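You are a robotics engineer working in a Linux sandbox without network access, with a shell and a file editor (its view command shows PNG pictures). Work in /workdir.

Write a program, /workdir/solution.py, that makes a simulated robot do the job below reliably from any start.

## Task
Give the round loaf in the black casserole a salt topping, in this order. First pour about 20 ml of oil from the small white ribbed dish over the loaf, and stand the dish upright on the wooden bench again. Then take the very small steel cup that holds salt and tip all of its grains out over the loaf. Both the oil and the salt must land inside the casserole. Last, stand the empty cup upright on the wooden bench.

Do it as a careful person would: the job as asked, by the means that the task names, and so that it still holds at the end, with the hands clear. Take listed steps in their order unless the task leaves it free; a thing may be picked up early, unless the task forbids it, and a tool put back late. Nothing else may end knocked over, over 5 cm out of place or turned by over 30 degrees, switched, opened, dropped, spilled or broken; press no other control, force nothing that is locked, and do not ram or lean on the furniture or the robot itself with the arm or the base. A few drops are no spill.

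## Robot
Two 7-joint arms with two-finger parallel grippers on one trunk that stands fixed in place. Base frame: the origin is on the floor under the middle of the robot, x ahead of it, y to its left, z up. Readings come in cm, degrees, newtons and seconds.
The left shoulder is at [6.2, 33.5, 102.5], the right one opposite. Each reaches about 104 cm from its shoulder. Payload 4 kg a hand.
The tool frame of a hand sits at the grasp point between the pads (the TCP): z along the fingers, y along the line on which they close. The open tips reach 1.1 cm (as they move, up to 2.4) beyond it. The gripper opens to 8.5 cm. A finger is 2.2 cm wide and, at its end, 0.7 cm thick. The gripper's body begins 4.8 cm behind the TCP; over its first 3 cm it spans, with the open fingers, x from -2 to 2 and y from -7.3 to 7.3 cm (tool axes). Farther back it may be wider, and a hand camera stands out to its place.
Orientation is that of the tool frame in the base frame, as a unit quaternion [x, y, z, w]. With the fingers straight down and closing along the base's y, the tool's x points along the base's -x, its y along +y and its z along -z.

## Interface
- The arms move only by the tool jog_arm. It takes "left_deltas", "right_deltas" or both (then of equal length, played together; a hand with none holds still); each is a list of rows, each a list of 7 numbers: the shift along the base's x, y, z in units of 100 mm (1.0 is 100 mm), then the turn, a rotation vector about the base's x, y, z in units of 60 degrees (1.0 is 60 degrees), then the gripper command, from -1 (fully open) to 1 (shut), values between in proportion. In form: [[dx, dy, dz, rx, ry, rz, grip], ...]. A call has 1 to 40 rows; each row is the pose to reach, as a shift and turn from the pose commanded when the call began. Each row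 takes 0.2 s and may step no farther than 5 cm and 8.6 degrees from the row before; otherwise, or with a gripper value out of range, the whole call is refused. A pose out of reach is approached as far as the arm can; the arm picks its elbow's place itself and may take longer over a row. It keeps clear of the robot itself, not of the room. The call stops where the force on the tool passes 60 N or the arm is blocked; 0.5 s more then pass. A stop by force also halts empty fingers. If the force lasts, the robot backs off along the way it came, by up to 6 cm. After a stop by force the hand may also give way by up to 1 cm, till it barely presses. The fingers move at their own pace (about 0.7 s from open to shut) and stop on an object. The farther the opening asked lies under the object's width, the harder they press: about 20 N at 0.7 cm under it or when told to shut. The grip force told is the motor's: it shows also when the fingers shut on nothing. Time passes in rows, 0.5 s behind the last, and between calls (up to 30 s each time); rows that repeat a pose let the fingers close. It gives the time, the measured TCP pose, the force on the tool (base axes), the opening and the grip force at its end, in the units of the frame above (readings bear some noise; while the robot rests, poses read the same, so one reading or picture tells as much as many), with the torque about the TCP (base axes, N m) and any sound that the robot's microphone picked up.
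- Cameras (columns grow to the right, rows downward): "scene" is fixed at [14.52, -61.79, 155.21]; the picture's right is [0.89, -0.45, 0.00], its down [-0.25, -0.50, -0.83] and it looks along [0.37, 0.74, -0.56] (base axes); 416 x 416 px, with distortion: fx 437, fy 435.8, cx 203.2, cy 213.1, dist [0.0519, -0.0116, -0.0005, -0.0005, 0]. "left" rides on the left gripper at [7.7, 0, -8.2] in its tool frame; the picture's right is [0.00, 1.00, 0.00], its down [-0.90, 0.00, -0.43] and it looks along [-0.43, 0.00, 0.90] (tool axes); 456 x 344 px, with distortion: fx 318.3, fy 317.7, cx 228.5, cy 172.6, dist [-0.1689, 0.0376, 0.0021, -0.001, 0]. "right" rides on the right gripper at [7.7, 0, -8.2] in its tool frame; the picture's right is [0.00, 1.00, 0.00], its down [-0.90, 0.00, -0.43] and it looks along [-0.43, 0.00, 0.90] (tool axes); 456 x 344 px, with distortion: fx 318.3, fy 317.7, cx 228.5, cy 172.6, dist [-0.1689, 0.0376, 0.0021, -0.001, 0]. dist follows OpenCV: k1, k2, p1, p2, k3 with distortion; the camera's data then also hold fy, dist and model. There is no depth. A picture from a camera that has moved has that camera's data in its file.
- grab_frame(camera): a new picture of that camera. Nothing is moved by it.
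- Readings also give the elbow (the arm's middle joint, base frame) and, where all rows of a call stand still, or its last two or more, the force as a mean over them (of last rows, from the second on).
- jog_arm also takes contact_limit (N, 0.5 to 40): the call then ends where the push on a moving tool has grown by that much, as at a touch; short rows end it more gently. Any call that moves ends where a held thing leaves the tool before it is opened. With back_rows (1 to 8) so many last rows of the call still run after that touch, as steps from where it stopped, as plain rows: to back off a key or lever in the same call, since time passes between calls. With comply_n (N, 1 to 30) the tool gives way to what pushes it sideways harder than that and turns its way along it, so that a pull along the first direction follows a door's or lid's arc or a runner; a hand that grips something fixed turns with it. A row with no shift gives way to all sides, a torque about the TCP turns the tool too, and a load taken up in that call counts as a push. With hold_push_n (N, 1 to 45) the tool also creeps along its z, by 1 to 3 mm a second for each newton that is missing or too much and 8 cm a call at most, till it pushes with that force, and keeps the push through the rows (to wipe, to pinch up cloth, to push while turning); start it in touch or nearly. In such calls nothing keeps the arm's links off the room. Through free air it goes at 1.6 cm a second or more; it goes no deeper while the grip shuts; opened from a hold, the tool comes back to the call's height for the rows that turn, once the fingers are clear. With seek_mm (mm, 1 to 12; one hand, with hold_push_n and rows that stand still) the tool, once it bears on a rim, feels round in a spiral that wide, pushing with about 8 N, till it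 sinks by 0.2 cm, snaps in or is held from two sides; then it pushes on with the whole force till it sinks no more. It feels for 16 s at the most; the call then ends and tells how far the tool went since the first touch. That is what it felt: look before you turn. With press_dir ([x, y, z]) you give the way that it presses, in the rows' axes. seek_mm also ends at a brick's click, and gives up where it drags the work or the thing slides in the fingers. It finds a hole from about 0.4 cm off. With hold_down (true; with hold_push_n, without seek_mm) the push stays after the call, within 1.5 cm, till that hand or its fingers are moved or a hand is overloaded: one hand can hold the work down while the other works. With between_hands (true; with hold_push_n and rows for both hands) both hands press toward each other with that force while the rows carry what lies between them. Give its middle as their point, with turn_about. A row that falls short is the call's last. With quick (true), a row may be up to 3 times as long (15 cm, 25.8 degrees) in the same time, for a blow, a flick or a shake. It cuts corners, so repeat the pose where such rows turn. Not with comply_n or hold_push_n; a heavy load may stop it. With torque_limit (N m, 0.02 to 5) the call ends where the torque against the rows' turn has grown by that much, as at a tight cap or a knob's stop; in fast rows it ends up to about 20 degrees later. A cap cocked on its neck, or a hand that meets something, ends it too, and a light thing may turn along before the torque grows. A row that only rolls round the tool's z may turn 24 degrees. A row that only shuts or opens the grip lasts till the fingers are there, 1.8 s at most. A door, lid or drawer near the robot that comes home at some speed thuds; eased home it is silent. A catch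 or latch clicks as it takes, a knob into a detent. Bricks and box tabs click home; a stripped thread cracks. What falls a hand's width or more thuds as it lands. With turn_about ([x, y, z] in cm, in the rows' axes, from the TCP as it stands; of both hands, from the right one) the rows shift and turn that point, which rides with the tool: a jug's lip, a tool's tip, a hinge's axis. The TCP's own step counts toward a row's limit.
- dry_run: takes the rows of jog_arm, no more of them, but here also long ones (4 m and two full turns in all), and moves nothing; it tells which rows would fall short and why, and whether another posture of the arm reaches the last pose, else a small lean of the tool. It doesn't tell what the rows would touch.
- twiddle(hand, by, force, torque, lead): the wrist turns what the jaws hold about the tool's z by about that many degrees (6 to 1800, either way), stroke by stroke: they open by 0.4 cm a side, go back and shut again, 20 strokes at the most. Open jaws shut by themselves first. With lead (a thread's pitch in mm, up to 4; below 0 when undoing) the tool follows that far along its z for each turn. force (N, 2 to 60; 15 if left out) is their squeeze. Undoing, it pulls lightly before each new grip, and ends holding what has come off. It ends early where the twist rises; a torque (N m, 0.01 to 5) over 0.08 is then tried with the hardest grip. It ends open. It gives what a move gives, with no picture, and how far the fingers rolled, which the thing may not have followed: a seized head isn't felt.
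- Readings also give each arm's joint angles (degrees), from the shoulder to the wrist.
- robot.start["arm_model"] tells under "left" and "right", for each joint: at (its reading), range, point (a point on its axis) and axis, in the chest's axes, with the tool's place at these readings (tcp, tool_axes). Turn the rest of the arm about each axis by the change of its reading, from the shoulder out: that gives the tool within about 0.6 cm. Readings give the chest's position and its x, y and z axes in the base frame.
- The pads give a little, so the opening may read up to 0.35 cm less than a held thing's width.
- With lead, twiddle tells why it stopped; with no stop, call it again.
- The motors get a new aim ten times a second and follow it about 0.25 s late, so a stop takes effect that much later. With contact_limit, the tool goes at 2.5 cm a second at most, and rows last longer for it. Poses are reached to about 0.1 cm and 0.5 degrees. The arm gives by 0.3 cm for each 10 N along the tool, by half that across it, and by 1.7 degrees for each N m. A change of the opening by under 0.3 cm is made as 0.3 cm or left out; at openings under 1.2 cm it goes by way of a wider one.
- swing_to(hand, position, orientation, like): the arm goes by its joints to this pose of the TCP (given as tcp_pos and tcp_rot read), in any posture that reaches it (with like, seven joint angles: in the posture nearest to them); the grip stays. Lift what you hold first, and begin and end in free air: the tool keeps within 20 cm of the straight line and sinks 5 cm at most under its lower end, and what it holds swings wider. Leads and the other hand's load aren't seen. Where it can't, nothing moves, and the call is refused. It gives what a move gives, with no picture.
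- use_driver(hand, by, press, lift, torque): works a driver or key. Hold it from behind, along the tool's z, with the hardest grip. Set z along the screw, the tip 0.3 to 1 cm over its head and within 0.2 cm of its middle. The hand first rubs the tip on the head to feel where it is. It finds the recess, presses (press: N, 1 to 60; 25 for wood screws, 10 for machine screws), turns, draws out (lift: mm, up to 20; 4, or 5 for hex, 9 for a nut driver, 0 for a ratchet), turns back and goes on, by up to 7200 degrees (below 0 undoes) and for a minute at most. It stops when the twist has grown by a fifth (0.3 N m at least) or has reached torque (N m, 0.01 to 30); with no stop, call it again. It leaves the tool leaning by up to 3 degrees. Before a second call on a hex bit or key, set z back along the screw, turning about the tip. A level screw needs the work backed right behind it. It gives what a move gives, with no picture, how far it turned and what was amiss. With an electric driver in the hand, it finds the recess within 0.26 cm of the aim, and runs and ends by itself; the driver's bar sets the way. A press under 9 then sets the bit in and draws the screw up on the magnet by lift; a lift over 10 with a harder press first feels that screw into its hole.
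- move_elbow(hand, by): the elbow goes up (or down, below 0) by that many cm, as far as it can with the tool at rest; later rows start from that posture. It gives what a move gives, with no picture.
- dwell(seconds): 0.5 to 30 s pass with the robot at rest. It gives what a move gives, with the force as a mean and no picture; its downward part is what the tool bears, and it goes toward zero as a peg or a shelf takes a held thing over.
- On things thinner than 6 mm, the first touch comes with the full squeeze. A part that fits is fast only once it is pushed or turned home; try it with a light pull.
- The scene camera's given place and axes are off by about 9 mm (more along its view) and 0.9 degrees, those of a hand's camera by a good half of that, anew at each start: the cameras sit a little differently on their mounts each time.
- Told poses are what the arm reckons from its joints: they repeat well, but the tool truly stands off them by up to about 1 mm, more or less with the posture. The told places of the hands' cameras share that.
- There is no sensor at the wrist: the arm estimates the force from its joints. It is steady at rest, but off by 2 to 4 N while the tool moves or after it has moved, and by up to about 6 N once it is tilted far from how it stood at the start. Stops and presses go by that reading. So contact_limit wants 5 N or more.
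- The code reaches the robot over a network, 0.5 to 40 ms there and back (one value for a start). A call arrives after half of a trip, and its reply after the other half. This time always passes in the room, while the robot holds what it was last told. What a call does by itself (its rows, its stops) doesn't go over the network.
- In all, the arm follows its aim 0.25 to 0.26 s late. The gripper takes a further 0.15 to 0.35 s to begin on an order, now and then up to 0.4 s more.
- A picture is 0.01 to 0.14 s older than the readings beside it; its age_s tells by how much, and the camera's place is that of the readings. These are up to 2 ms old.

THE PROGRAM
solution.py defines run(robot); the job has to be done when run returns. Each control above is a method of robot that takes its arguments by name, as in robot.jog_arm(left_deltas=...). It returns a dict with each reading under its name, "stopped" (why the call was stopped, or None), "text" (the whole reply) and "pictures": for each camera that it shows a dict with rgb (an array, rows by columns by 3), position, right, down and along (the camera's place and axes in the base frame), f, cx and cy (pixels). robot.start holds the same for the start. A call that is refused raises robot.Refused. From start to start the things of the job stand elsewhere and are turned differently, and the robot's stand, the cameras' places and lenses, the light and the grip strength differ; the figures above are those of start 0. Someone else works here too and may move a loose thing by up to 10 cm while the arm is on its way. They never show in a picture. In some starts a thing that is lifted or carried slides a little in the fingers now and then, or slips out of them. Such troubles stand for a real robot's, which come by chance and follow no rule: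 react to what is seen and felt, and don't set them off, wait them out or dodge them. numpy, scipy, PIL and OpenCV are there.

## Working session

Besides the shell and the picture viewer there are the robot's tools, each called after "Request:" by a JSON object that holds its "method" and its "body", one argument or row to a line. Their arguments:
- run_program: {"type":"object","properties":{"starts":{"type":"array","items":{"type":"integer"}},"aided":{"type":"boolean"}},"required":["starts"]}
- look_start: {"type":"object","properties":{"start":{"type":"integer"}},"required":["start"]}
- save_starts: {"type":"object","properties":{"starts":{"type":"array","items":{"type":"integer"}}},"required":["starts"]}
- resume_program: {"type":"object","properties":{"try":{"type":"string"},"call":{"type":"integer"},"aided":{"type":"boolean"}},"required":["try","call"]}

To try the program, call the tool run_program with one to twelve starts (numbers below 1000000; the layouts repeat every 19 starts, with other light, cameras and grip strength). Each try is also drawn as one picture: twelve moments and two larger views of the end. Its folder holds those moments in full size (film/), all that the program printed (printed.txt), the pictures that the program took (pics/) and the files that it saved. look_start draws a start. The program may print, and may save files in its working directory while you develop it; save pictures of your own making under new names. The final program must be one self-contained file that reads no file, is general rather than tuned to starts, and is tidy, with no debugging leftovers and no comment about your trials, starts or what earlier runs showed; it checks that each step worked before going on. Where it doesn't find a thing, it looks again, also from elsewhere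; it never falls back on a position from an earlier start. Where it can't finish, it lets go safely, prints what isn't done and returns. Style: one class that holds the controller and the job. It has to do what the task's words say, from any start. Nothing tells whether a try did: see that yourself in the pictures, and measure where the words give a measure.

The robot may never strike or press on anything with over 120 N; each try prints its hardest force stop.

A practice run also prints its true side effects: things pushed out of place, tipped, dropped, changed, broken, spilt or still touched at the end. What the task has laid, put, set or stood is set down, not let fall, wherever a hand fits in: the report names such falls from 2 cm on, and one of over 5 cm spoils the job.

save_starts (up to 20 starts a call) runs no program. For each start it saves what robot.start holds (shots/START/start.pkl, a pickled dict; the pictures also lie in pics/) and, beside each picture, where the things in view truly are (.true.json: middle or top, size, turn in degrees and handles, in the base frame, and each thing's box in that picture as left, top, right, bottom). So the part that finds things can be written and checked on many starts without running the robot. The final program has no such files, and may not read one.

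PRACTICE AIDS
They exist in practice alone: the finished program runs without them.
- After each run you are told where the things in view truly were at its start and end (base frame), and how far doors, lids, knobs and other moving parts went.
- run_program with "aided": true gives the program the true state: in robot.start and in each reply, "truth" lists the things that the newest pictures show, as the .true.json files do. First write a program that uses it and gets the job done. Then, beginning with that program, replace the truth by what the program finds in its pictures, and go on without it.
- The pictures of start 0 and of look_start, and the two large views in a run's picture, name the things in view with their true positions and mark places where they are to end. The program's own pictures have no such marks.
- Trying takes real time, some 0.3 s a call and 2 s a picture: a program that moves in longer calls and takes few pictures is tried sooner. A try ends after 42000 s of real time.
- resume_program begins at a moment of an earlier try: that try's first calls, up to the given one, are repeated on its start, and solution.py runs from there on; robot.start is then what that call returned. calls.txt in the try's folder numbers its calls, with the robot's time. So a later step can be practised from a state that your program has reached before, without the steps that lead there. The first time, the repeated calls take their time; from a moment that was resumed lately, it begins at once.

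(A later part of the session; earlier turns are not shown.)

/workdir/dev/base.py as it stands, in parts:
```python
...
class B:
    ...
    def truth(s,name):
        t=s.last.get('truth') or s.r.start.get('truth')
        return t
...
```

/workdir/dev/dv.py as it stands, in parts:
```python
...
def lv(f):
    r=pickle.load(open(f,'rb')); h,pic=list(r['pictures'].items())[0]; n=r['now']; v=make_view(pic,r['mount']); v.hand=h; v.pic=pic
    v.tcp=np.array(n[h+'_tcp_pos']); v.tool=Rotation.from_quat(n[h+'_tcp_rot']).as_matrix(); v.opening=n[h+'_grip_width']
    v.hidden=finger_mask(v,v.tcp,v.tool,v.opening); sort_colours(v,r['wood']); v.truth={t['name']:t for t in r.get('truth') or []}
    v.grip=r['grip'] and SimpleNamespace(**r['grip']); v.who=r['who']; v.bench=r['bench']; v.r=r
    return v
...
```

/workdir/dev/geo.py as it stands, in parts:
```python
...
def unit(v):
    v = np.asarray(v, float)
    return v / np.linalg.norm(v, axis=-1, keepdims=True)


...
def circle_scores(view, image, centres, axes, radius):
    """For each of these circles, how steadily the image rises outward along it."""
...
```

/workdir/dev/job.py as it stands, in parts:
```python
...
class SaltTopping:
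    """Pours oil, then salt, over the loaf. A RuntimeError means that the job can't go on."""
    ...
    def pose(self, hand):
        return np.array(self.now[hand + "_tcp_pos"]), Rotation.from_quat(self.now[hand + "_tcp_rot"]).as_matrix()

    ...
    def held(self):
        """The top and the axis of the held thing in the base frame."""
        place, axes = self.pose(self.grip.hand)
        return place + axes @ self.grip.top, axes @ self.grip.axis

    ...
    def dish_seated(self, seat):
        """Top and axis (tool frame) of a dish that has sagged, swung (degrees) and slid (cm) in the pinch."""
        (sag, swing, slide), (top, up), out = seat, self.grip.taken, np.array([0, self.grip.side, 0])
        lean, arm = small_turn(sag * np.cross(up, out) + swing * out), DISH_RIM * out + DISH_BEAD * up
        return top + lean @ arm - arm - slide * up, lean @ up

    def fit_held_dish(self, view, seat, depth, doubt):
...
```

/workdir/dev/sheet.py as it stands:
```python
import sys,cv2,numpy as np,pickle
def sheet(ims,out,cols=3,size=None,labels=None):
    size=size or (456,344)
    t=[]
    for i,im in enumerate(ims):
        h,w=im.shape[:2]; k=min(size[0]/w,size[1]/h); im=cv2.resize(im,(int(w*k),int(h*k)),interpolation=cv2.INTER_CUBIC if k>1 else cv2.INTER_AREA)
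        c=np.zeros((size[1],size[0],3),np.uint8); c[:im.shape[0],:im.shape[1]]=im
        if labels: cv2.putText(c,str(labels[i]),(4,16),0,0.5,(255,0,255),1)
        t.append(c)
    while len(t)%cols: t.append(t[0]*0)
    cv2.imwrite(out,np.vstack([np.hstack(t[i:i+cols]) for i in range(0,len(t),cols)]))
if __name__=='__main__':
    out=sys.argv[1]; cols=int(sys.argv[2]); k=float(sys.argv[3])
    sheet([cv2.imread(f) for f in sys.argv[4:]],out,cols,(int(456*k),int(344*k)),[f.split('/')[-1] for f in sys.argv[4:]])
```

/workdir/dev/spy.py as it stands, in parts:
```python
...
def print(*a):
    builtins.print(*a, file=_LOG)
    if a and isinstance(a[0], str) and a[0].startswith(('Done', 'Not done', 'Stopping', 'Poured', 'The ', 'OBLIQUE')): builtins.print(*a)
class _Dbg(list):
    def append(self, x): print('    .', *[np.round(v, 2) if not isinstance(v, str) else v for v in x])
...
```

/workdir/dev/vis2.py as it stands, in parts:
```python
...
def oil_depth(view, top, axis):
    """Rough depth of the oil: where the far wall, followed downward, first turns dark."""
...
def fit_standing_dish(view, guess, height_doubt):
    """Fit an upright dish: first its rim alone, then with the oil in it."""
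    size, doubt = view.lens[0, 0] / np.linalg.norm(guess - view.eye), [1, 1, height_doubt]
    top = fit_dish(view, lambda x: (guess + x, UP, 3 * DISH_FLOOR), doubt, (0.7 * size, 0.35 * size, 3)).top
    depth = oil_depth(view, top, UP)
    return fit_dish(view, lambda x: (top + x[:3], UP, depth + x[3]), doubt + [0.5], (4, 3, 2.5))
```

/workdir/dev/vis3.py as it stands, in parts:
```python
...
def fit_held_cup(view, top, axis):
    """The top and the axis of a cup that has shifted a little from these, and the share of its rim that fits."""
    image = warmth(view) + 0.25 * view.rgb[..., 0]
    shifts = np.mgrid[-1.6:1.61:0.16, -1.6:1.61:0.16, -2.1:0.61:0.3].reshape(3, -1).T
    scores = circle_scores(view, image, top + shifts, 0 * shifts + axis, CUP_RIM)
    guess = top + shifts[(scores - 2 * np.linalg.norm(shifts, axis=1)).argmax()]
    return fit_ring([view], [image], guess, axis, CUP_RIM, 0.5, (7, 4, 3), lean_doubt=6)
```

View /workdir/dev/v.png

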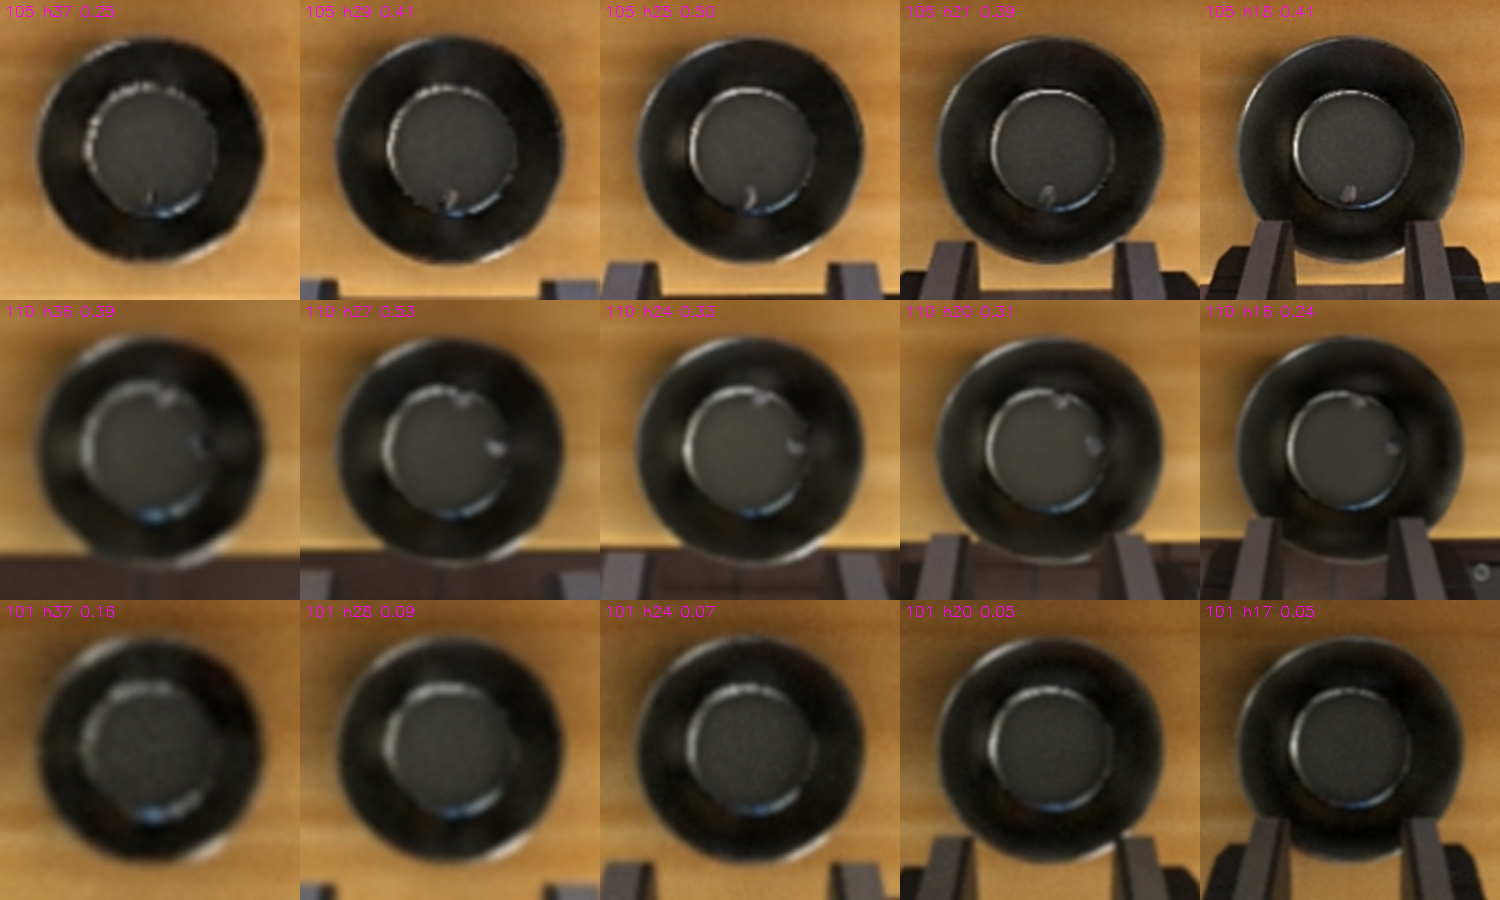

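```bash
cd /workdir && tail -42 runs/025_start102/log.txt | cut -c1-260; grep -E "gauge|held dish|poured|calm_look" runs/025_start103/log.txt runs/025_start109/log.txt | cut -c15-200
```

```text
20 t=33.6 r n=3 [64.93, -20.16, 113.06] w 3.36 J [  1  23 -16  68   7  64  -2  22 -33 141]    
21 t=38.1 r n=8 [64.9, -20.23, 103.81] w 3.36 J [  1  25 -16  82   8  49  -2  24 -33 141]    
22 t=41.2 r n=5 [64.9, -20.2, 97.81] w 3.36 J [  2  28 -14  89  10  39  -4  26 -33 140]    
23 PIC p05 ['take', 'take', 'do_oil']
    . dish 0.97 1.0 1.0
24 t=44.6 r n=13 [64.9, -20.27, 92.58] w 3.36 J [  3  32 -13  94  11  30  -6  28 -33 138]    
25 PIC p06 ['take', 'take', 'do_oil']
    . dish 0.9 0.96 1.0
26 t=45.8 r n=2 [64.9, -20.26, 92.5] w 3.36 J [  3  32 -13  94  11  30  -6  28 -33 138]    
27 t=47.3 r n=3 [64.9, -20.23, 92.51] w 1.15 J [  3  32 -13  94  11  30  -6  28 -33 138]    
28 t=48.8 r n=5 [64.88, -20.2, 91.81] w 1.15 J [  4  32 -12  95  12  29  -6  28 -32 138]    
29 t=50.8 r n=3 [64.86, -20.2, 91.82] w 0.76 J [  4  32 -12  95  12  29  -6  28 -32 138]    
GRIP the oil dish [ 66.58 -24.09  91.59] 58.2 az 15 side 1 room 5.09 w 0.76 force 28.9
31 PIC p07 ['calm_look', 'measure_dish', 'do_oil']
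    . measure 0.98 0.98 58.67
32 t=54.1 r n=3 [64.92, -20.22, 92.42] w 0.76 J [  2  32 -14  94  10  30  -5  28 -33 138]    
33 t=56.6 r n=10 [64.85, -20.26, 97.9] w 0.76 J [  2  28 -14  90  10  38  -4  25 -33 140]    
35 PIC p08 ['calm_look', 'find_dish_seat', 'sits_well']
    . held dish 0.98 0.98 [ 2.3  0.  -0.1] [ 2.19 -0.32 -0.05] [ 0.   -0.03 -0.01]
36 t=61.6 r n=11 [64.91, -20.27, 113.07] w 0.76 J [  2  23 -15  68   7  64  -2  22 -33 141]    
37 dry []
38 t=66.3 r n=21 [59.02, 9.74, 112.98] w 0.76 J [ 39  38 -14  43  23  79 -28  26 -17 136]    
40 PIC p09 ['calm_look', 'find_dish_seat', 'sits_well']
    . held dish 0.93 0.98 [ 2.3  0.  -0.1] [ 2.22  0.13 -0.03] [ 0.   -0.02 -0.01]
41 PIC p10 ['check_pot', 'pour_from_dish', 'do_oil']
    . pot 0.82 0.96
42 dry []
43 t=71.3 r n=9 [58.34, 19.17, 112.91] w 0.76 J [ 51  58 -10   1  25  99 -25  29  -6 125]   ['row 7 (row 7: joint 4 at its end (1 is at the shoulder); short by 0.8 cm and 0.0 degrees)'] 
44 t=72.0 r n=3 [58.31, 19.4, 112.89] w 0.76 J [ 51  58 -10   1  25  99 -25  29  -6 125]   ['row 1 (row 1: joint 4 at its end (1 is at the shoulder); short by 0.6 cm and 0.0 degrees)'] 
Stopping: the hand was held up on its way (None)
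45 dry []
46 t=73.0 r n=2 [58.26, 19.34, 113.01] w 0.76 J [ 51  58 -10   1  25  99 -25  29  -6 125]    
47 t=79.1 r n=28 [64.87, -20.18, 113.05] w 0.76 J [  5  23 -13  68   9  65  -3  22 -32 141]    
48 t=81.3 r n=8 [64.85, -20.17, 103.75] w 0.76 J [  5  25 -12  82  11  49  -5  24 -32 141]    
49 t=82.8 r n=5 [64.85, -20.25, 97.81] w 0.76 J [  5  28 -12  89  12  39  -6  25 -32 140]    
50 t=85.8 r n=12 [64.88, -20.16, 93.78] w 0.76 J [  7  30 -10  93  13  32  -8  27 -31 139]    
51 t=88.7 r n=12 [64.83, -20.1, 91.86] w 0.76 J [  7  32  -9  95  14  29  -9  28 -31 138]    
52 t=90.2 r n=3 [64.81, -20.13, 91.86] w 3.4 J [  7  32  -9  95  14  30  -8  28 -31 138]    
53 t=91.8 r n=5 [64.91, -20.24, 97.84] w 3.4 J [  1  28 -15  89  10  39  -5  26 -33 140]    
54 t=93.3 r n=5 [64.85, -20.3, 103.77] w 3.4 J [  1  25 -16  82   8  48  -3  24 -33 141]    
55 t=95.5 r n=8 [64.89, -20.16, 113.05] w 3.4 J [  2  23 -17  68   8  65  -2  22 -33 141]    
Not done: pour the oil; stand the dish on the bench; tip out the salt; stand the cup on the bench
103/log.txt:31 PIC p07 ['calm_look', 'measure_dish', 'do_oil']
103/log.txt:35 PIC p08 ['calm_look', 'find_dish_seat', 'sits_well']
103/log.txt:    . held dish 0.97 0.78 [ 2.3  0.  -0.1] [ 2.28 -0.87 -0.1 ] [-0.   -0.04  0.01]
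103/log.txt:40 PIC p09 ['calm_look', 'find_dish_seat', 'sits_well']
103/log.txt:    . held dish 0.97 0.82 [ 2.3  0.  -0.1] [ 2.28 -1.32 -0.1 ] [-0.   -0.03  0.  ]
103/log.txt:46 PIC p11 ['calm_look', 'find_dish_seat', 'sits_well']
103/log.txt:    . held dish 1.0 0.72 [ 2.3 -2.  -0.1] [ 2.28 -3.85 -0.06] [-0.   -0.02  0.02]
103/log.txt:    . gauge 1.0 0.72 [-0.01 -0.12  0.    0.05 -0.02  0.02] 62.06
103/log.txt:51 PIC p12 ['calm_look', 'pour_from_dish', 'do_oil']
103/log.txt:    . gauge 1.0 0.74 [ 0.04 -2.14  0.07 -0.04 -0.01  0.02] 47.84
103/log.txt:    . poured 38.71 0
103/log.txt:62 PIC p13 ['calm_look', 'measure_dish', 'do_oil']
103/log.txt:81 PIC p17 ['calm_look', 'measure_dish', 'do_oil']
103/log.txt:85 PIC p18 ['calm_look', 'find_dish_seat', 'sits_well']
103/log.txt:    . held dish 0.94 0.66 [ 2.3  0.  -0.1] [ 2.24 -1.08 -0.12] [-0.   -0.03  0.02]
103/log.txt:90 PIC p19 ['calm_look', 'find_dish_seat', 'sits_well']
103/log.txt:    . held dish 0.97 0.82 [ 2.3  0.  -0.1] [ 2.27 -0.76 -0.12] [-0.   -0.03  0.01]
103/log.txt:96 PIC p21 ['calm_look', 'find_dish_seat', 'sits_well']
103/log.txt:    . held dish 1.0 0.73 [ 2.3  0.  -0.1] [ 2.26 -1.2  -0.12] [-0.   -0.01  0.01]
103/log.txt:    . gauge 1.0 0.77 [-0.   -0.07  0.    0.01 -0.01  0.01] 47.37
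103/log.txt:100 PIC p22 ['calm_look', 'pour_from_dish', 'do_oil']
103/log.txt:    . gauge 0.69 0.35 [-0.06 -1.41 -0.06  0.15 -0.02  0.02] 102.1
103/log.txt:    . poured 38.43 0
103/log.txt:111 PIC p23 ['calm_look', 'measure_dish', 'do_oil']
109/log.txt:31 PIC p07 ['calm_look', 'measure_dish', 'do_oil']
109/log.txt:35 PIC p08 ['calm_look', 'find_dish_seat', 'sits_well']
109/log.txt:    . held dish 0.98 0.94 [ 2.3  0.  -0.1] [ 2.11 -1.39 -0.12] [ 0.   -0.04  0.  ]
109/log.txt:40 PIC p09 ['calm_look', 'find_dish_seat', 'sits_well']
109/log.txt:    . held dish 0.98 0.95 [ 2.3 -4.   0.1] [ 2.38 -5.23  0.1 ] [-0.   -0.03 -0.01]
109/log.txt:46 PIC p11 ['calm_look', 'find_dish_seat', 'sits_well']
109/log.txt:    . held dish 1.0 0.91 [ 2.3 -2.   0.1] [ 2.39 -5.    0.11] [-0.   -0.04 -0.01]
109/log.txt:    . gauge 1.0 0.91 [ 0.   -0.17 -0.   -0.   -0.04 -0.02] 75.56
109/log.txt:50 PIC p12 ['calm_look', 'pour_from_dish', 'do_oil']
109/log.txt:    . gauge 1.0 0.96 [-0.   -0.29 -0.    0.01 -0.03 -0.01] 60.19
109/log.txt:    . poured 33.42 15.36
109/log.txt:54 PIC p13 ['calm_look', 'pour_from_dish', 'do_oil']
109/log.txt:    . gauge 1.0 0.93 [ 0.05 -2.78  0.09 -0.06 -0.01  0.  ] 57.89
109/log.txt:    . poured 34.42 0
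109/log.txt:65 PIC p14 ['calm_look', 'measure_dish', 'do_oil']
```

```bash
cd /workdir && cat > dev/t31.py <<'EOF'
exec(open('dev/dv.py').read())
class R: start={}
def mk(v):
    j=SaltTopping(R); j.now=v.r['now']; j.grip=v.grip; j.grip.kind=DISH; return j
def free(j,v,seat0):
    place,axes=j.pose(j.grip.hand)
    seats = np.array(list(product([DISH_SAG], range(-24, 25, 2), np.arange(-0.1, 2.2, 0.1))))
    tops, ups = np.array([j.dish_seated(seat) for seat in seats]).transpose(1, 0, 2) @ axes.T
    blue = v.rgb[..., 2].astype(np.float32)
    score = circle_scores(v, -blue, place + tops - DISH_BEAD * ups, ups, DISH_RIM + DISH_BEAD)- np.abs(seats - seat0) @ [0, 0.3, 3]
    seat=seats[score.argmax()]; g=seat.copy()
    seat=seat+j.fit_held_dish(v,seat,12,[0.2,3,0.2,0.005]).x[:3]
    for _ in range(2):
        t,a=j.dish_seated(seat)
        d=j.fit_held_dish(v,seat,oil_depth(v,place+axes@t,axes@a),[0.2,1.5,0.08,0.5]); seat=seat+d.x[:3]*[0,1,1]
    return g,seat,d
for dd in sys.argv[1:]:
    print('==',dd)
    for f in sorted(glob.glob(dd+'/p*.pkl')):
        v=lv(f)
        if v.who[1]=='measure_dish':
            print(f[-7:-4],'standing',round(fit_standing_dish(v,v.grip.home,0.001).volume,1)); continue
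        if v.who[1] not in('find_dish_seat','pour_from_dish') or not 100<v.tcp[2]<110: continue
        j=mk(v); s0=j.grip.seat
        d0=j.fit_held_dish(v, s0, oil_depth(v, *j.held()), [0.2, 1.5, 0.08, 0.5])
        g,seat,d=free(j,v,s0)
        print(f[-7:-4],v.who[1][:4],s0,f"plain {d0.volume:.1f} ({d0.rim_support:.2f} {d0.oil_support:.2f}) | free {d.volume:.1f} ({d.rim_support:.2f} {d.oil_support:.2f})",g,seat)
EOF
python3 dev/t31.py runs/025_*
```

```text
== runs/025_start100
p07 standing 69.1
p11 find [ 2.24 -1.3  -0.14] plain 68.7 (1.00 0.81) | free 68.7 (1.00 0.81) [ 2.3  2.  -0.1] [ 2.29 -1.27 -0.12]
p12 pour [ 2.23 -1.09 -0.11] plain 54.9 (1.00 0.79) | free 54.8 (1.00 0.77) [ 2.3  2.  -0.1] [ 2.28 -1.43 -0.13]
p13 pour [ 2.23 -1.09 -0.11] plain 52.2 (1.00 0.81) | free 52.1 (1.00 0.81) [ 2.3  2.  -0.1] [ 2.28 -1.27 -0.12]
p14 pour [ 2.23 -1.09 -0.11] plain 49.8 (1.00 0.74) | free 49.8 (1.00 0.74) [ 2.3  2.  -0.1] [ 2.29 -1.06 -0.13]
p15 standing 50.1
== runs/025_start101
p05 standing 74.1
p09 find [ 2.28 -3.5  -0.01] plain 74.7 (1.00 0.90) | free 74.5 (1.00 0.90) [ 2.3 -2.  -0.1] [ 2.29 -3.77 -0.09]
p10 pour [ 2.29 -3.62 -0.1 ] plain 60.3 (1.00 0.93) | free 60.3 (1.00 0.93) [ 2.3 -2.  -0.1] [ 2.3  -3.22 -0.05]
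p11 pour [ 2.29 -3.62 -0.1 ] plain 54.8 (1.00 0.90) | free 54.9 (1.00 0.90) [ 2.3 -2.  -0.1] [ 2.3  -3.66 -0.05]
p12 standing 55.1
== runs/025_start102
p07 standing 58.7
== runs/025_start103
p07 standing 61.5
p11 find [ 2.28 -1.32 -0.1 ] plain 62.0 (1.00 0.70) | free 62.1 (1.00 0.72) [ 2.3 -2.  -0.1] [ 2.29 -4.   -0.06]
p12 pour [ 2.28 -3.85 -0.06] plain 47.8 (1.00 0.74) | free 48.1 (1.00 0.83) [ 2.3 -4.   0. ] [ 2.29 -6.6   0.02]
p13 standing 46.2
p17 standing 46.4
p21 find [ 2.27 -0.76 -0.12] plain 47.4 (1.00 0.78) | free 47.4 (1.00 0.77) [ 2.3  0.  -0.1] [ 2.29 -1.28 -0.12]
p22 pour [ 2.26 -1.2  -0.12] plain 102.1 (0.69 0.35) | free 46.6 (1.00 0.80) [ 2.3 -6.   0. ] [ 2.29 -9.33  0.1 ]
p23 standing 44.7
== runs/025_start104
p07 standing 58.2
p11 find [ 2.42 -0.32  0.01] plain 58.7 (1.00 0.86) | free 58.9 (1.00 0.84) [2.3 0.  0. ] [ 2.31 -2.56  0.07]
p12 pour [ 2.32 -2.36  0.07] plain 40.8 (1.00 0.75) | free 40.8 (1.00 0.77) [ 2.3 -2.   0. ] [ 2.3  -2.56  0.06]
p13 pour [ 2.32 -2.36  0.07] plain 39.1 (1.00 0.80) | free 39.1 (1.00 0.80) [ 2.3 -2.   0. ] [ 2.3  -2.69  0.06]
p14 standing 41.2
== runs/025_start105
p07 standing 81.0
p11 find [ 2.32  0.25 -0.09] plain 79.9 (1.00 0.83) | free 79.9 (1.00 0.83) [ 2.3  2.  -0.1] [ 2.3   0.58 -0.07]
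p12 pour [ 2.31  0.72 -0.07] plain 66.6 (1.00 0.79) | free 66.6 (1.00 0.79) [ 2.3  2.  -0.1] [ 2.31  0.07 -0.05]
p13 pour [ 2.31  0.72 -0.07] plain 60.2 (1.00 0.79) | free 60.4 (1.00 0.78) [ 2.3  0.  -0.1] [ 2.31 -0.01 -0.04]
p14 standing 58.9
== runs/025_start106
p07 standing 59.4
p11 find [ 2.14  0.67 -0.13] plain 56.4 (1.00 0.81) | free 56.3 (1.00 0.79) [ 2.3  4.  -0.1] [ 2.28  0.42 -0.13]
p12 pour [ 2.08  0.49 -0.1 ] plain 38.9 (1.00 0.83) | free 38.9 (1.00 0.83) [ 2.3  2.  -0.1] [ 2.29  0.31 -0.08]
p13 pour [ 2.08  0.49 -0.1 ] plain 37.4 (1.00 0.79) | free 37.5 (1.00 0.79) [ 2.3  2.  -0.1] [ 2.28  0.15 -0.1 ]
p14 standing 40.2
== runs/025_start107
p07 standing 76.0
p11 find [2.3  2.95 0.29] plain 76.7 (0.98 1.00) | free 76.7 (0.98 1.00) [2.3 2.  0.2] [2.28 3.29 0.3 ]
p12 pour [2.3  2.96 0.29] plain 60.4 (0.98 1.00) | free 60.6 (0.98 1.00) [2.3 0.  0.3] [2.27 3.53 0.37]
p13 pour [2.3  2.96 0.29] plain 58.1 (1.00 0.98) | free 58.4 (1.00 1.00) [2.3 2.  0.3] [2.28 3.51 0.37]
p14 standing 57.6
== runs/025_start108
p07 standing 73.9
p11 find [ 2.29 -0.52 -0.08] plain 72.8 (1.00 0.76) | free 72.8 (1.00 0.76) [ 2.3  0.  -0.1] [ 2.3  -0.63 -0.09]
p12 pour [ 2.26 -0.44 -0.08] plain 59.1 (1.00 0.87) | free 59.2 (1.00 0.87) [ 2.3  2.  -0.1] [ 2.31 -0.51 -0.06]
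p13 pour [ 2.26 -0.44 -0.08] plain 54.4 (1.00 0.80) | free 54.5 (1.00 0.80) [ 2.3  2.  -0.1] [ 2.3  -0.43 -0.06]
p14 pour [ 2.26 -0.44 -0.08] plain 52.7 (1.00 0.84) | free 52.8 (1.00 0.84) [ 2.3  2.  -0.1] [ 2.31 -0.37 -0.04]
p15 standing 53.6
== runs/025_start109
p07 standing 74.8
p11 find [ 2.38 -5.23  0.1 ] plain 75.5 (1.00 0.91) | free 75.6 (1.00 0.91) [ 2.3 -4.   0.1] [ 2.3  -5.23  0.12]
p12 pour [ 2.39 -5.    0.11] plain 60.2 (1.00 0.96) | free 60.3 (1.00 0.96) [ 2.3 -4.   0.1] [ 2.3  -5.41  0.11]
p13 pour [ 2.39 -5.    0.11] plain 57.9 (1.00 0.93) | free 58.2 (1.00 0.93) [ 2.3 -6.   0.2] [ 2.29 -8.55  0.22]
p14 standing 57.5
== runs/025_start110
p07 standing 73.2
p11 find [ 2.16  0.94 -0.1 ] plain 72.0 (1.00 0.80) | free 71.9 (1.00 0.80) [ 2.3  2.  -0.1] [ 2.27  0.86 -0.08]
p12 pour [ 2.09  0.95 -0.05] plain 57.1 (1.00 0.82) | free 57.0 (1.00 0.82) [ 2.3  2.  -0.1] [ 2.28  0.96 -0.09]
p13 pour [ 2.09  0.95 -0.05] plain 52.2 (1.00 0.73) | free 52.3 (1.00 0.73) [ 2.3  2.  -0.1] [ 2.29  0.82 -0.02]
p14 standing 53.1
== runs/025_start111
p07 standing 80.3
p11 find [ 2.4  -0.86 -0.03] plain 80.1 (1.00 0.74) | free 80.3 (1.00 0.74) [2.3 0.  0. ] [ 2.3  -1.05  0.  ]
p12 pour [ 2.32 -0.95 -0.  ] plain 64.8 (1.00 0.74) | free 64.8 (1.00 0.74) [2.3 0.  0. ] [ 2.3  -1.1   0.02]
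p13 pour [ 2.32 -0.95 -0.  ] plain 59.8 (1.00 0.78) | free 59.9 (1.00 0.78) [2.3 0.  0. ] [ 2.31 -1.14  0.03]
p14 standing 60.3
```

```bash
cd /workdir && cat > dev/t32.py <<'EOF'
src=open('dev/t31.py').read().split("for dd in")[0]; exec(src)
import time
n=0;t0=time.time()
for dd in sys.argv[1:]:
    vol=None;out=[]
    for f in sorted(glob.glob(dd+'/p*.pkl')):
        try: v=lv(f)
        except Exception as e: break
        if v.who[1]=='measure_dish':
            out.append(f"[S {fit_standing_dish(v,v.grip.home,0.001).volume:.1f}]"); continue
        if v.who[0]!='calm_look' or v.opening<0.25 or not hasattr(v.grip,'taken') or not hasattr(v.grip,'seat') or len(v.grip.seat)!=3: continue
        j=mk(v); s0=j.grip.seat
        g,seat,d=free(j,v,s0); n+=1
        T=v.truth.get('oil dish'); e=''
        if T:
            t,a=j.dish_seated(seat); e=f" e{np.linalg.norm(v.tcp+v.tool@(t-2.3*a)-T['centre']):.1f}"
        out.append(f"z{v.tcp[2]:.0f} {d.volume:.1f} ({d.rim_support:.2f} {d.oil_support:.2f}) {seat[1]:.0f}/{seat[2]:.1f}{e};")
    if out: print(dd[5:],*out)
print((time.time()-t0)/n)
EOF
python3 dev/t32.py runs/01* runs/02[0-5]* 2>&1 | cut -c1-900
```

```text
012_start20 [S 74.7] z98 76.4 (0.98 0.93) -2/0.1 e0.3; z113 76.2 (0.98 0.93) -9/0.2 e0.2; z105 76.7 (1.00 0.93) -12/0.4 e0.2; z105 59.5 (1.00 0.95) -13/0.4 e0.2; z105 55.9 (1.00 0.97) -20/0.5 e0.2; [S 54.4]
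012_start21 [S 57.4] z98 58.3 (0.98 0.76) 2/-0.2 e0.2; z113 57.4 (0.95 0.91) 2/-0.1 e0.0; z103 57.3 (1.00 0.84) 1/-0.2 e0.1; z103 42.3 (1.00 0.87) 1/-0.2 e0.2; z103 38.9 (1.00 0.76) 1/-0.1 e0.1; z103 37.6 (1.00 0.80) 1/-0.2 e0.1; [S 38.1]
012_start22 [S 69.6] z98 69.0 (0.98 0.85) 1/-0.2 e0.1; z113 68.2 (0.97 0.89) 1/-0.1 e0.1; z104 68.1 (1.00 0.93) 1/-0.1 e0.1; z104 51.5 (1.00 0.85) 1/-0.0 e0.1; z104 49.4 (1.00 0.80) 1/-0.0 e0.1; [S 50.1]
012_start23 [S 76.7] z98 76.9 (0.97 0.98) -0/-0.0 e0.2; z113 76.6 (0.97 0.98) 4/0.1 e0.2; z104 76.5 (0.94 0.98) 4/0.1 e0.2; z104 62.4 (1.00 0.95) 4/0.1 e0.2; z104 57.2 (1.00 0.95) 3/0.1 e0.1; [S 57.8]
012_start24 [S 68.5] z98 69.8 (1.00 0.73) -1/-0.2 e0.3; z113 69.2 (0.98 0.86) -1/-0.2 e0.2; z103 69.5 (1.00 0.80) -1/-0.1 e0.2; z104 56.8 (1.00 0.77) -1/-0.1 e0.2; z104 50.2 (1.00 0.82) -1/-0.1 e0.2; [S 50.3]
012_start28 [S 59.4] z98 62.7 (1.00 0.68) 0/-0.1 e0.2; z113 62.9 (0.98 0.88) -3/-0.0 e0.3; z104 63.0 (1.00 0.84) -2/-0.0 e0.2; z104 47.8 (1.00 0.81) -3/-0.0 e0.2; z104 44.4 (1.00 0.81) -3/-0.0 e0.2; z104 42.7 (1.00 0.86) -4/-0.0 e0.2; [S 43.1] [S 40.8] z98 42.8 (0.96 0.60) 1/-0.2 e0.2; z113 42.6 (0.94 0.93) -4/-0.1 e0.3; z104 42.3 (0.94 0.75) -4/-0.1 e0.3; z104 40.9 (1.00 0.89) -4/-0.1 e0.2; z104 41.0 (0.92 0.79) -4/-0.1 e0.2; z104 40.5 (0.94 0.80) -4/-0.1 e0.2; z104 40.6 (0.92 0.81) -4/-0.1 e0.3; z104 39.0 (0.94 0.88) -8/-0.1 e0.3; [S 39.3]
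012_start30 [S 66.8] z98 65.0 (0.98 0.80) 1/-0.1 e0.1; z113 64.1 (0.95 0.87) 0/-0.1 e0.1; z104 63.4 (1.00 0.78) 0/-0.1 e0.1; z104 47.4 (1.00 0.83) 0/-0.1 e0.0; z104 44.0 (1.00 0.83) 0/-0.1 e0.1; [S 45.3]
012_start32 [S 65.1] z98 65.4 (0.93 0.91) 0/0.0 e0.1; z113 64.1 (0.95 0.85) 0/0.1 e0.2; z104 64.2 (0.95 0.78) -1/0.1 e0.3; z104 45.1 (0.95 0.87) -0/0.1 e0.2; [S 47.5]
025_start100 [S 69.1] z98 68.8 (1.00 0.87) -1/-0.1; z113 68.2 (0.96 0.87) -1/-0.2; z104 68.7 (1.00 0.81) -1/-0.1; z104 54.8 (1.00 0.77) -1/-0.1; z104 52.1 (1.00 0.81) -1/-0.1; z104 49.8 (1.00 0.74) -1/-0.1; [S 50.1]
025_start101 [S 74.1] z98 72.7 (0.96 0.79) -1/-0.1; z113 73.9 (0.98 0.90) -4/-0.0; z104 74.5 (1.00 0.90) -4/-0.1; z104 60.3 (1.00 0.93) -3/-0.1; z104 54.9 (1.00 0.90) -4/-0.1; [S 55.1]
025_start102 [S 58.7] z98 57.9 (0.98 0.96) -0/-0.1; z113 57.8 (0.93 0.98) 0/-0.0;
025_start103 [S 61.5] z98 62.5 (0.95 0.78) -1/-0.1; z112 62.0 (0.97 0.84) -1/-0.1; z103 62.1 (1.00 0.72) -4/-0.1; z103 48.1 (1.00 0.83) -7/0.0; [S 46.2] [S 46.4] z98 47.9 (0.94 0.73) -1/-0.1; z112 47.4 (0.97 0.82) -1/-0.1; z103 47.4 (1.00 0.77) -1/-0.1; z103 46.6 (1.00 0.80) -9/0.1; [S 44.7]
025_start104 [S 58.2] z98 57.5 (0.97 0.62) 0/0.1; z113 57.7 (0.97 0.82) -0/0.0; z104 58.9 (1.00 0.84) -3/0.1; z104 40.8 (1.00 0.77) -3/0.1; z104 39.1 (1.00 0.80) -3/0.1; [S 41.2]
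025_start105 [S 81.0] z98 79.8 (0.92 0.80) 0/-0.1; z113 79.9 (0.95 0.85) 0/-0.1; z104 79.9 (1.00 0.83) 1/-0.1; z104 66.6 (1.00 0.79) 0/-0.1; z104 60.4 (1.00 0.78) -0/-0.0; [S 58.9]
025_start106 [S 59.4] z98 58.1 (0.97 0.87) 0/-0.1; z113 56.4 (0.96 0.94) 1/-0.2; z104 56.3 (1.00 0.79) 0/-0.1; z104 38.9 (1.00 0.83) 0/-0.1; z104 37.5 (1.00 0.79) 0/-0.1; [S 40.2]
025_start107 [S 76.0] z98 76.1 (0.96 1.00) 0/0.0; z113 76.6 (1.00 1.00) 3/0.3; z104 76.7 (0.98 1.00) 3/0.3; z104 60.6 (0.98 1.00) 4/0.4; z104 58.4 (1.00 1.00) 4/0.4; [S 57.6]
025_start108 [S 73.9] z98 73.0 (1.00 0.87) -1/-0.1; z112 73.1 (0.90 0.89) -1/-0.1; z104 72.8 (1.00 0.76) -1/-0.1; z104 59.2 (1.00 0.87) -1/-0.1; z104 54.5 (1.00 0.80) -0/-0.1; z104 52.8 (1.00 0.84) -0/-0.0; [S 53.6]
025_start109 [S 74.8] z98 73.7 (1.00 0.96) -2/-0.2; z113 75.4 (0.98 0.93) -5/0.1; z105 75.6 (1.00 0.91) -5/0.1; z105 60.3 (1.00 0.96) -5/0.1; z105 58.2 (1.00 0.93) -9/0.2; [S 57.5]
025_start110 [S 73.2] z98 72.5 (1.00 0.80) 1/-0.1; z113 72.4 (0.96 0.86) 1/-0.1; z104 71.9 (1.00 0.80) 1/-0.1; z104 57.0 (1.00 0.82) 1/-0.1; z104 52.3 (1.00 0.73) 1/-0.0; [S 53.1]
025_start111 [S 80.3] z98 81.0 (1.00 0.80) -2/-0.1; z113 80.7 (1.00 0.83) -1/-0.0; z104 80.3 (1.00 0.74) -1/0.0; z104 64.8 (1.00 0.74) -1/0.0; z104 59.9 (1.00 0.78) -1/0.0; [S 60.3]
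0.23783807926349812
```

```bash
cd /workdir && cat > dev/t33.py <<'EOF'
exec(open('dev/dv.py').read())
for dd in sys.argv[1:]:
    print('==',dd)
    for f in sorted(glob.glob(dd+'/p*.pkl')):
        v=lv(f)
        if v.who[0]!='find_cup_seat' or v.opening<0.22: continue
        g=v.grip; top,ax,sup=fit_held_cup(v,v.tcp+v.tool@g.top,v.tool@g.axis)
        t,a=(top-v.tcp)@v.tool,ax@v.tool; t0,a0=g.taken
        out=lambda a: unit(np.cross(a,np.cross([0,g.side,0],a)))
        d=t+2.68*out(a)-t0-2.68*out(a0); B=np.array([np.cross(out(a0),a0)*g.side,out(a0),a0])
        T=v.truth.get('steel measuring cup'); e=''
        if T: e=B@((np.array(T['centre'])-v.tcp)@v.tool-(t0-1.33*a0))
        print(f[-7:-4],f"z{v.tcp[2]:.0f} w{v.opening} {sup:.2f} top",B@(t-t0),f"{np.linalg.norm(t-t0):.2f} pinch",B@d,f"{np.linalg.norm(d):.2f}",e)
EOF
python3 dev/t33.py runs/025_start10[0145679] runs/024_* | cut -c1-150
```

```text
== runs/025_start100
p23 z96 w0.8 1.00 top [ 0.02  0.11 -0.22] 0.25 pinch [ 0.03  0.11 -0.09] 0.14 
p24 z113 w0.8 1.00 top [ 0.11  0.22 -0.47] 0.53 pinch [ 0.08  0.2  -0.23] 0.32 
p26 z105 w0.8 0.94 top [ 0.09  0.25 -0.48] 0.55 pinch [ 0.05  0.24 -0.29] 0.38 
p27 z93 w0.8 0.97 top [ 0.05  0.07 -0.22] 0.24 pinch [ 0.06  0.07 -0.11] 0.15 
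== runs/025_start101
p18 z96 w0.72 1.00 top [-0.08  0.11 -0.23] 0.27 pinch [-0.14  0.11 -0.13] 0.22 
p19 z113 w0.72 0.98 top [-0.01  0.27 -0.59] 0.65 pinch [-0.07  0.26 -0.3 ] 0.40 
p21 z105 w0.72 0.85 top [ 0.01  0.3  -0.64] 0.70 pinch [-0.05  0.29 -0.45] 0.54 
p22 z93 w0.72 1.00 top [-0.06  0.16 -0.31] 0.35 pinch [-0.14  0.16 -0.16] 0.26 
p28 z96 w0.72 1.00 top [-0.02  0.09 -0.22] 0.23 pinch [-0.05  0.08 -0.13] 0.16 
p29 z113 w0.72 1.00 top [ 0.08  0.27 -0.52] 0.60 pinch [ 0.04  0.26 -0.29] 0.39 
p31 z105 w0.72 0.86 top [ 0.06  0.26 -0.6 ] 0.66 pinch [ 0.05  0.26 -0.45] 0.52 
p32 z93 w0.69 1.00 top [-0.07  0.12 -0.32] 0.35 pinch [-0.15  0.11 -0.15] 0.24 
p38 z96 w0.75 1.00 top [-0.02  0.07 -0.21] 0.22 pinch [-0.04  0.07 -0.1 ] 0.13 
p39 z113 w0.75 1.00 top [ 0.08  0.27 -0.58] 0.64 pinch [ 0.04  0.26 -0.31] 0.40 
p41 z105 w0.69 0.82 top [-0.05  0.31 -0.64] 0.71 pinch [-0.15  0.3  -0.41] 0.53 
p42 z93 w0.69 1.00 top [-0.1   0.11 -0.27] 0.31 pinch [-0.23  0.1  -0.09] 0.26 
== runs/025_start104
p22 z96 w0.64 1.00 top [-0.13  0.3  -0.66] 0.73 pinch [-0.19  0.29 -0.53] 0.64 
p23 z93 w0.64 1.00 top [-0.12  0.3  -0.74] 0.81 pinch [-0.18  0.29 -0.58] 0.67 
p29 z96 w0.73 1.00 top [ 0.01  0.13 -0.2 ] 0.23 pinch [-0.02  0.13 -0.1 ] 0.16 
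p30 z113 w0.73 1.00 top [ 0.07  0.24 -0.48] 0.54 pinch [ 0.02  0.23 -0.25] 0.34 
p32 z105 w0.68 1.00 top [ 0.    0.25 -0.34] 0.43 pinch [-0.14  0.24 -0.11] 0.30 
p33 z93 w0.64 1.00 top [-0.04  0.14 -0.11] 0.18 pinch [-0.23  0.13  0.02] 0.26 
p42 z96 w0.77 1.00 top [ 0.02  0.08 -0.18] 0.20 pinch [ 0.    0.08 -0.07] 0.11 
p43 z113 w0.77 0.98 top [ 0.07  0.24 -0.47] 0.53 pinch [ 0.02  0.23 -0.25] 0.34 
p45 z105 w0.77 0.91 top [ 0.08  0.27 -0.49] 0.57 pinch [ 0.06  0.26 -0.3 ] 0.40 
p46 z93 w0.68 1.00 top [-0.04  0.2  -0.29] 0.36 pinch [-0.15  0.19 -0.22] 0.33 
== runs/025_start105
p22 z96 w0.83 0.97 top [-0.    0.04 -0.18] 0.19 pinch [-0.02  0.04 -0.12] 0.13 
p23 z113 w0.83 0.97 top [ 0.05  0.16 -0.51] 0.53 pinch [ 0.04  0.14 -0.18] 0.23 
p25 z105 w0.83 0.94 top [ 0.09  0.16 -0.57] 0.60 pinch [ 0.08  0.15 -0.29] 0.34 
p26 z93 w0.8 1.00 top [-0.04  0.09 -0.25] 0.26 pinch [-0.08  0.09 -0.14] 0.18 
p32 z96 w0.8 1.00 top [-0.02  0.14 -0.28] 0.31 pinch [-0.03  0.14 -0.16] 0.22 
p33 z113 w0.77 0.98 top [ 0.02  0.27 -0.52] 0.59 pinch [-0.04  0.26 -0.28] 0.38 
p35 z105 w0.68 0.88 top [-0.05  0.31 -0.6 ] 0.67 pinch [-0.13  0.3  -0.34] 0.47 
p36 z93 w0.68 1.00 top [-0.1   0.25 -0.43] 0.51 pinch [-0.17  0.24 -0.25] 0.39 
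== runs/025_start106
p21 z96 w0.81 1.00 top [ 0.04  0.03 -0.12] 0.13 pinch [ 0.01  0.03 -0.03] 0.04 
p22 z113 w0.81 1.00 top [ 0.11  0.16 -0.4 ] 0.45 pinch [ 0.06  0.15 -0.18] 0.24 
p24 z105 w0.81 0.85 top [ 0.11  0.17 -0.44] 0.49 pinch [ 0.08  0.17 -0.35] 0.40 
p25 z93 w0.81 1.00 top [ 0.05  0.08 -0.15] 0.17 pinch [ 0.02  0.07 -0.03] 0.08 
== runs/025_start107
p22 z96 w0.84 1.00 top [-0.02  0.02 -0.12] 0.12 pinch [-0.05  0.02 -0.05] 0.07 
p23 z113 w0.84 0.98 top [ 0.04  0.18 -0.41] 0.45 pinch [-0.01  0.17 -0.21] 0.27 
p25 z105 w0.8 0.92 top [ 0.06  0.22 -0.45] 0.51 pinch [ 0.06  0.22 -0.4 ] 0.46 
p26 z93 w0.8 1.00 top [ 0.02  0.07 -0.2 ] 0.21 pinch [-0.02  0.07 -0.1 ] 0.12 
== runs/025_start109
p22 z96 w0.8 0.98 top [ 0.01  0.04 -0.12] 0.12 pinch [ 0.01  0.04 -0.07] 0.08 
p23 z113 w0.7 1.00 top [ 0.02  0.2  -0.52] 0.56 pinch [-0.04  0.19 -0.3 ] 0.36 
p25 z105 w0.7 0.89 top [ 0.06  0.2  -0.57] 0.61 pinch [ 0.    0.2  -0.39] 0.44 
p26 z93 w0.67 0.92 top [-0.07  0.05 -0.26] 0.27 pinch [-0.15  0.04 -0.14] 0.21 
== runs/024_start0
p05 z96 w0.72 0.98 top [-0.04  0.04 -0.06] 0.08 pinch [-0.12  0.03 -0.05] 0.13 [-0.13  0.06 -0.13]
p06 z113 w0.67 0.95 top [-0.03  0.21 -0.44] 0.49 pinch [-0.16  0.2  -0.29] 0.38 [-0.32  0.06 -0.25]
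p08 z105 w0.64 0.91 top [-0.08  0.19 -0.4 ] 0.46 pinch [-0.31  0.18 -0.27] 0.45 [-0.47  0.13 -0.29]
p09 z93 w0.64 0.91 top [-0.13  0.2  -0.31] 0.39 pinch [-0.37  0.18 -0.21] 0.46 [-0.54  0.1  -0.3 ]
== runs/024_start20
p05 z96 w0.72 1.00 top [-0.05 -0.04  0.02] 0.07 pinch [-0.06 -0.04  0.06] 0.10 [ 0.19 -0.1  -0.01]
p06 z112 w0.69 0.98 top [-0.03  0.07 -0.22] 0.23 pinch [-0.11  0.06  0.03] 0.12 [ 0.04 -0.07  0.02]
p08 z104 w0.69 0.86 top [-0.01  0.09 -0.3 ] 0.31 pinch [-0.08  0.08 -0.17] 0.20 [ 0.04 -0.09 -0.08]
p09 z93 w0.69 1.00 top [-0.05  0.01 -0.05] 0.08 pinch [-0.12  0.01 -0.02] 0.12 [ 0.03 -0.04 -0.06]
== runs/024_start22
p05 z96 w0.8 1.00 top [-0.02  0.04 -0.14] 0.15 pinch [-0.04  0.04 -0.07] 0.09 [ 0.03  0.04 -0.15]
p06 z113 w0.8 1.00 top [ 0.04  0.17 -0.34] 0.38 pinch [-0.01  0.16 -0.18] 0.24 [ 0.06  0.12 -0.19]
p08 z105 w0.68 0.99 top [-0.12  0.27 -0.44] 0.53 pinch [-0.27  0.26 -0.32] 0.50 [-0.4   0.19 -0.26]
p09 z93 w0.65 0.94 top [-0.19  0.22 -0.33] 0.44 pinch [-0.39  0.21 -0.28] 0.53 [-0.55  0.24 -0.29]
== runs/024_start23
p05 z96 w0.77 0.98 top [-0.03 -0.   -0.09] 0.10 pinch [-0.05 -0.   -0.01] 0.05 [ 0.06  0.21 -0.11]
p06 z113 w0.64 0.94 top [ 0.01  0.28 -0.49] 0.57 pinch [-0.13  0.27 -0.34] 0.45 [-0.26  0.28 -0.18]
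p08 z105 w0.64 0.91 top [ 0.01  0.25 -0.51] 0.57 pinch [-0.18  0.24 -0.33] 0.44 [-0.32  0.33 -0.23]
p09 z93 w0.64 0.95 top [-0.07  0.2  -0.32] 0.38 pinch [-0.3   0.19 -0.27] 0.45 [-0.41  0.32 -0.28]
== runs/024_start28
p05 z96 w0.72 1.00 top [ 0.06  0.14 -0.19] 0.25 pinch [ 0.04  0.14 -0.08] 0.16 [ 0.04  0.17 -0.27]
p06 z113 w0.68 0.98 top [-0.01  0.28 -0.45] 0.53 pinch [-0.07  0.27 -0.27] 0.39 [-0.12  0.14 -0.37]
p08 z105 w0.65 0.91 top [-0.05  0.29 -0.48] 0.57 pinch [-0.19  0.28 -0.28] 0.44 [-0.35  0.06 -0.24]
p09 z93 w0.65 1.00 top [-0.11  0.17 -0.14] 0.25 pinch [-0.27  0.17 -0.06] 0.32 [-0.43  0.09 -0.19]
== runs/024_start32
p05 z96 w0.8 1.00 top [-0.01 -0.01 -0.06] 0.06 pinch [-0.02 -0.02  0.01] 0.03 [0.03 0.04 0.05]
p06 z113 w0.76 0.99 top [ 0.01  0.16 -0.28] 0.32 pinch [-0.06  0.15 -0.13] 0.21 [-0.08 -0.    0.02]
p08 z105 w0.68 0.96 top [-0.04  0.15 -0.22] 0.27 pinch [-0.17  0.14 -0.1 ] 0.25 [-0.17  0.06 -0.03]
p09 z93 w0.64 0.99 top [-0.05  0.12 -0.14] 0.19 pinch [-0.21  0.11 -0.1 ] 0.26 [-0.28  0.09 -0.06]
```

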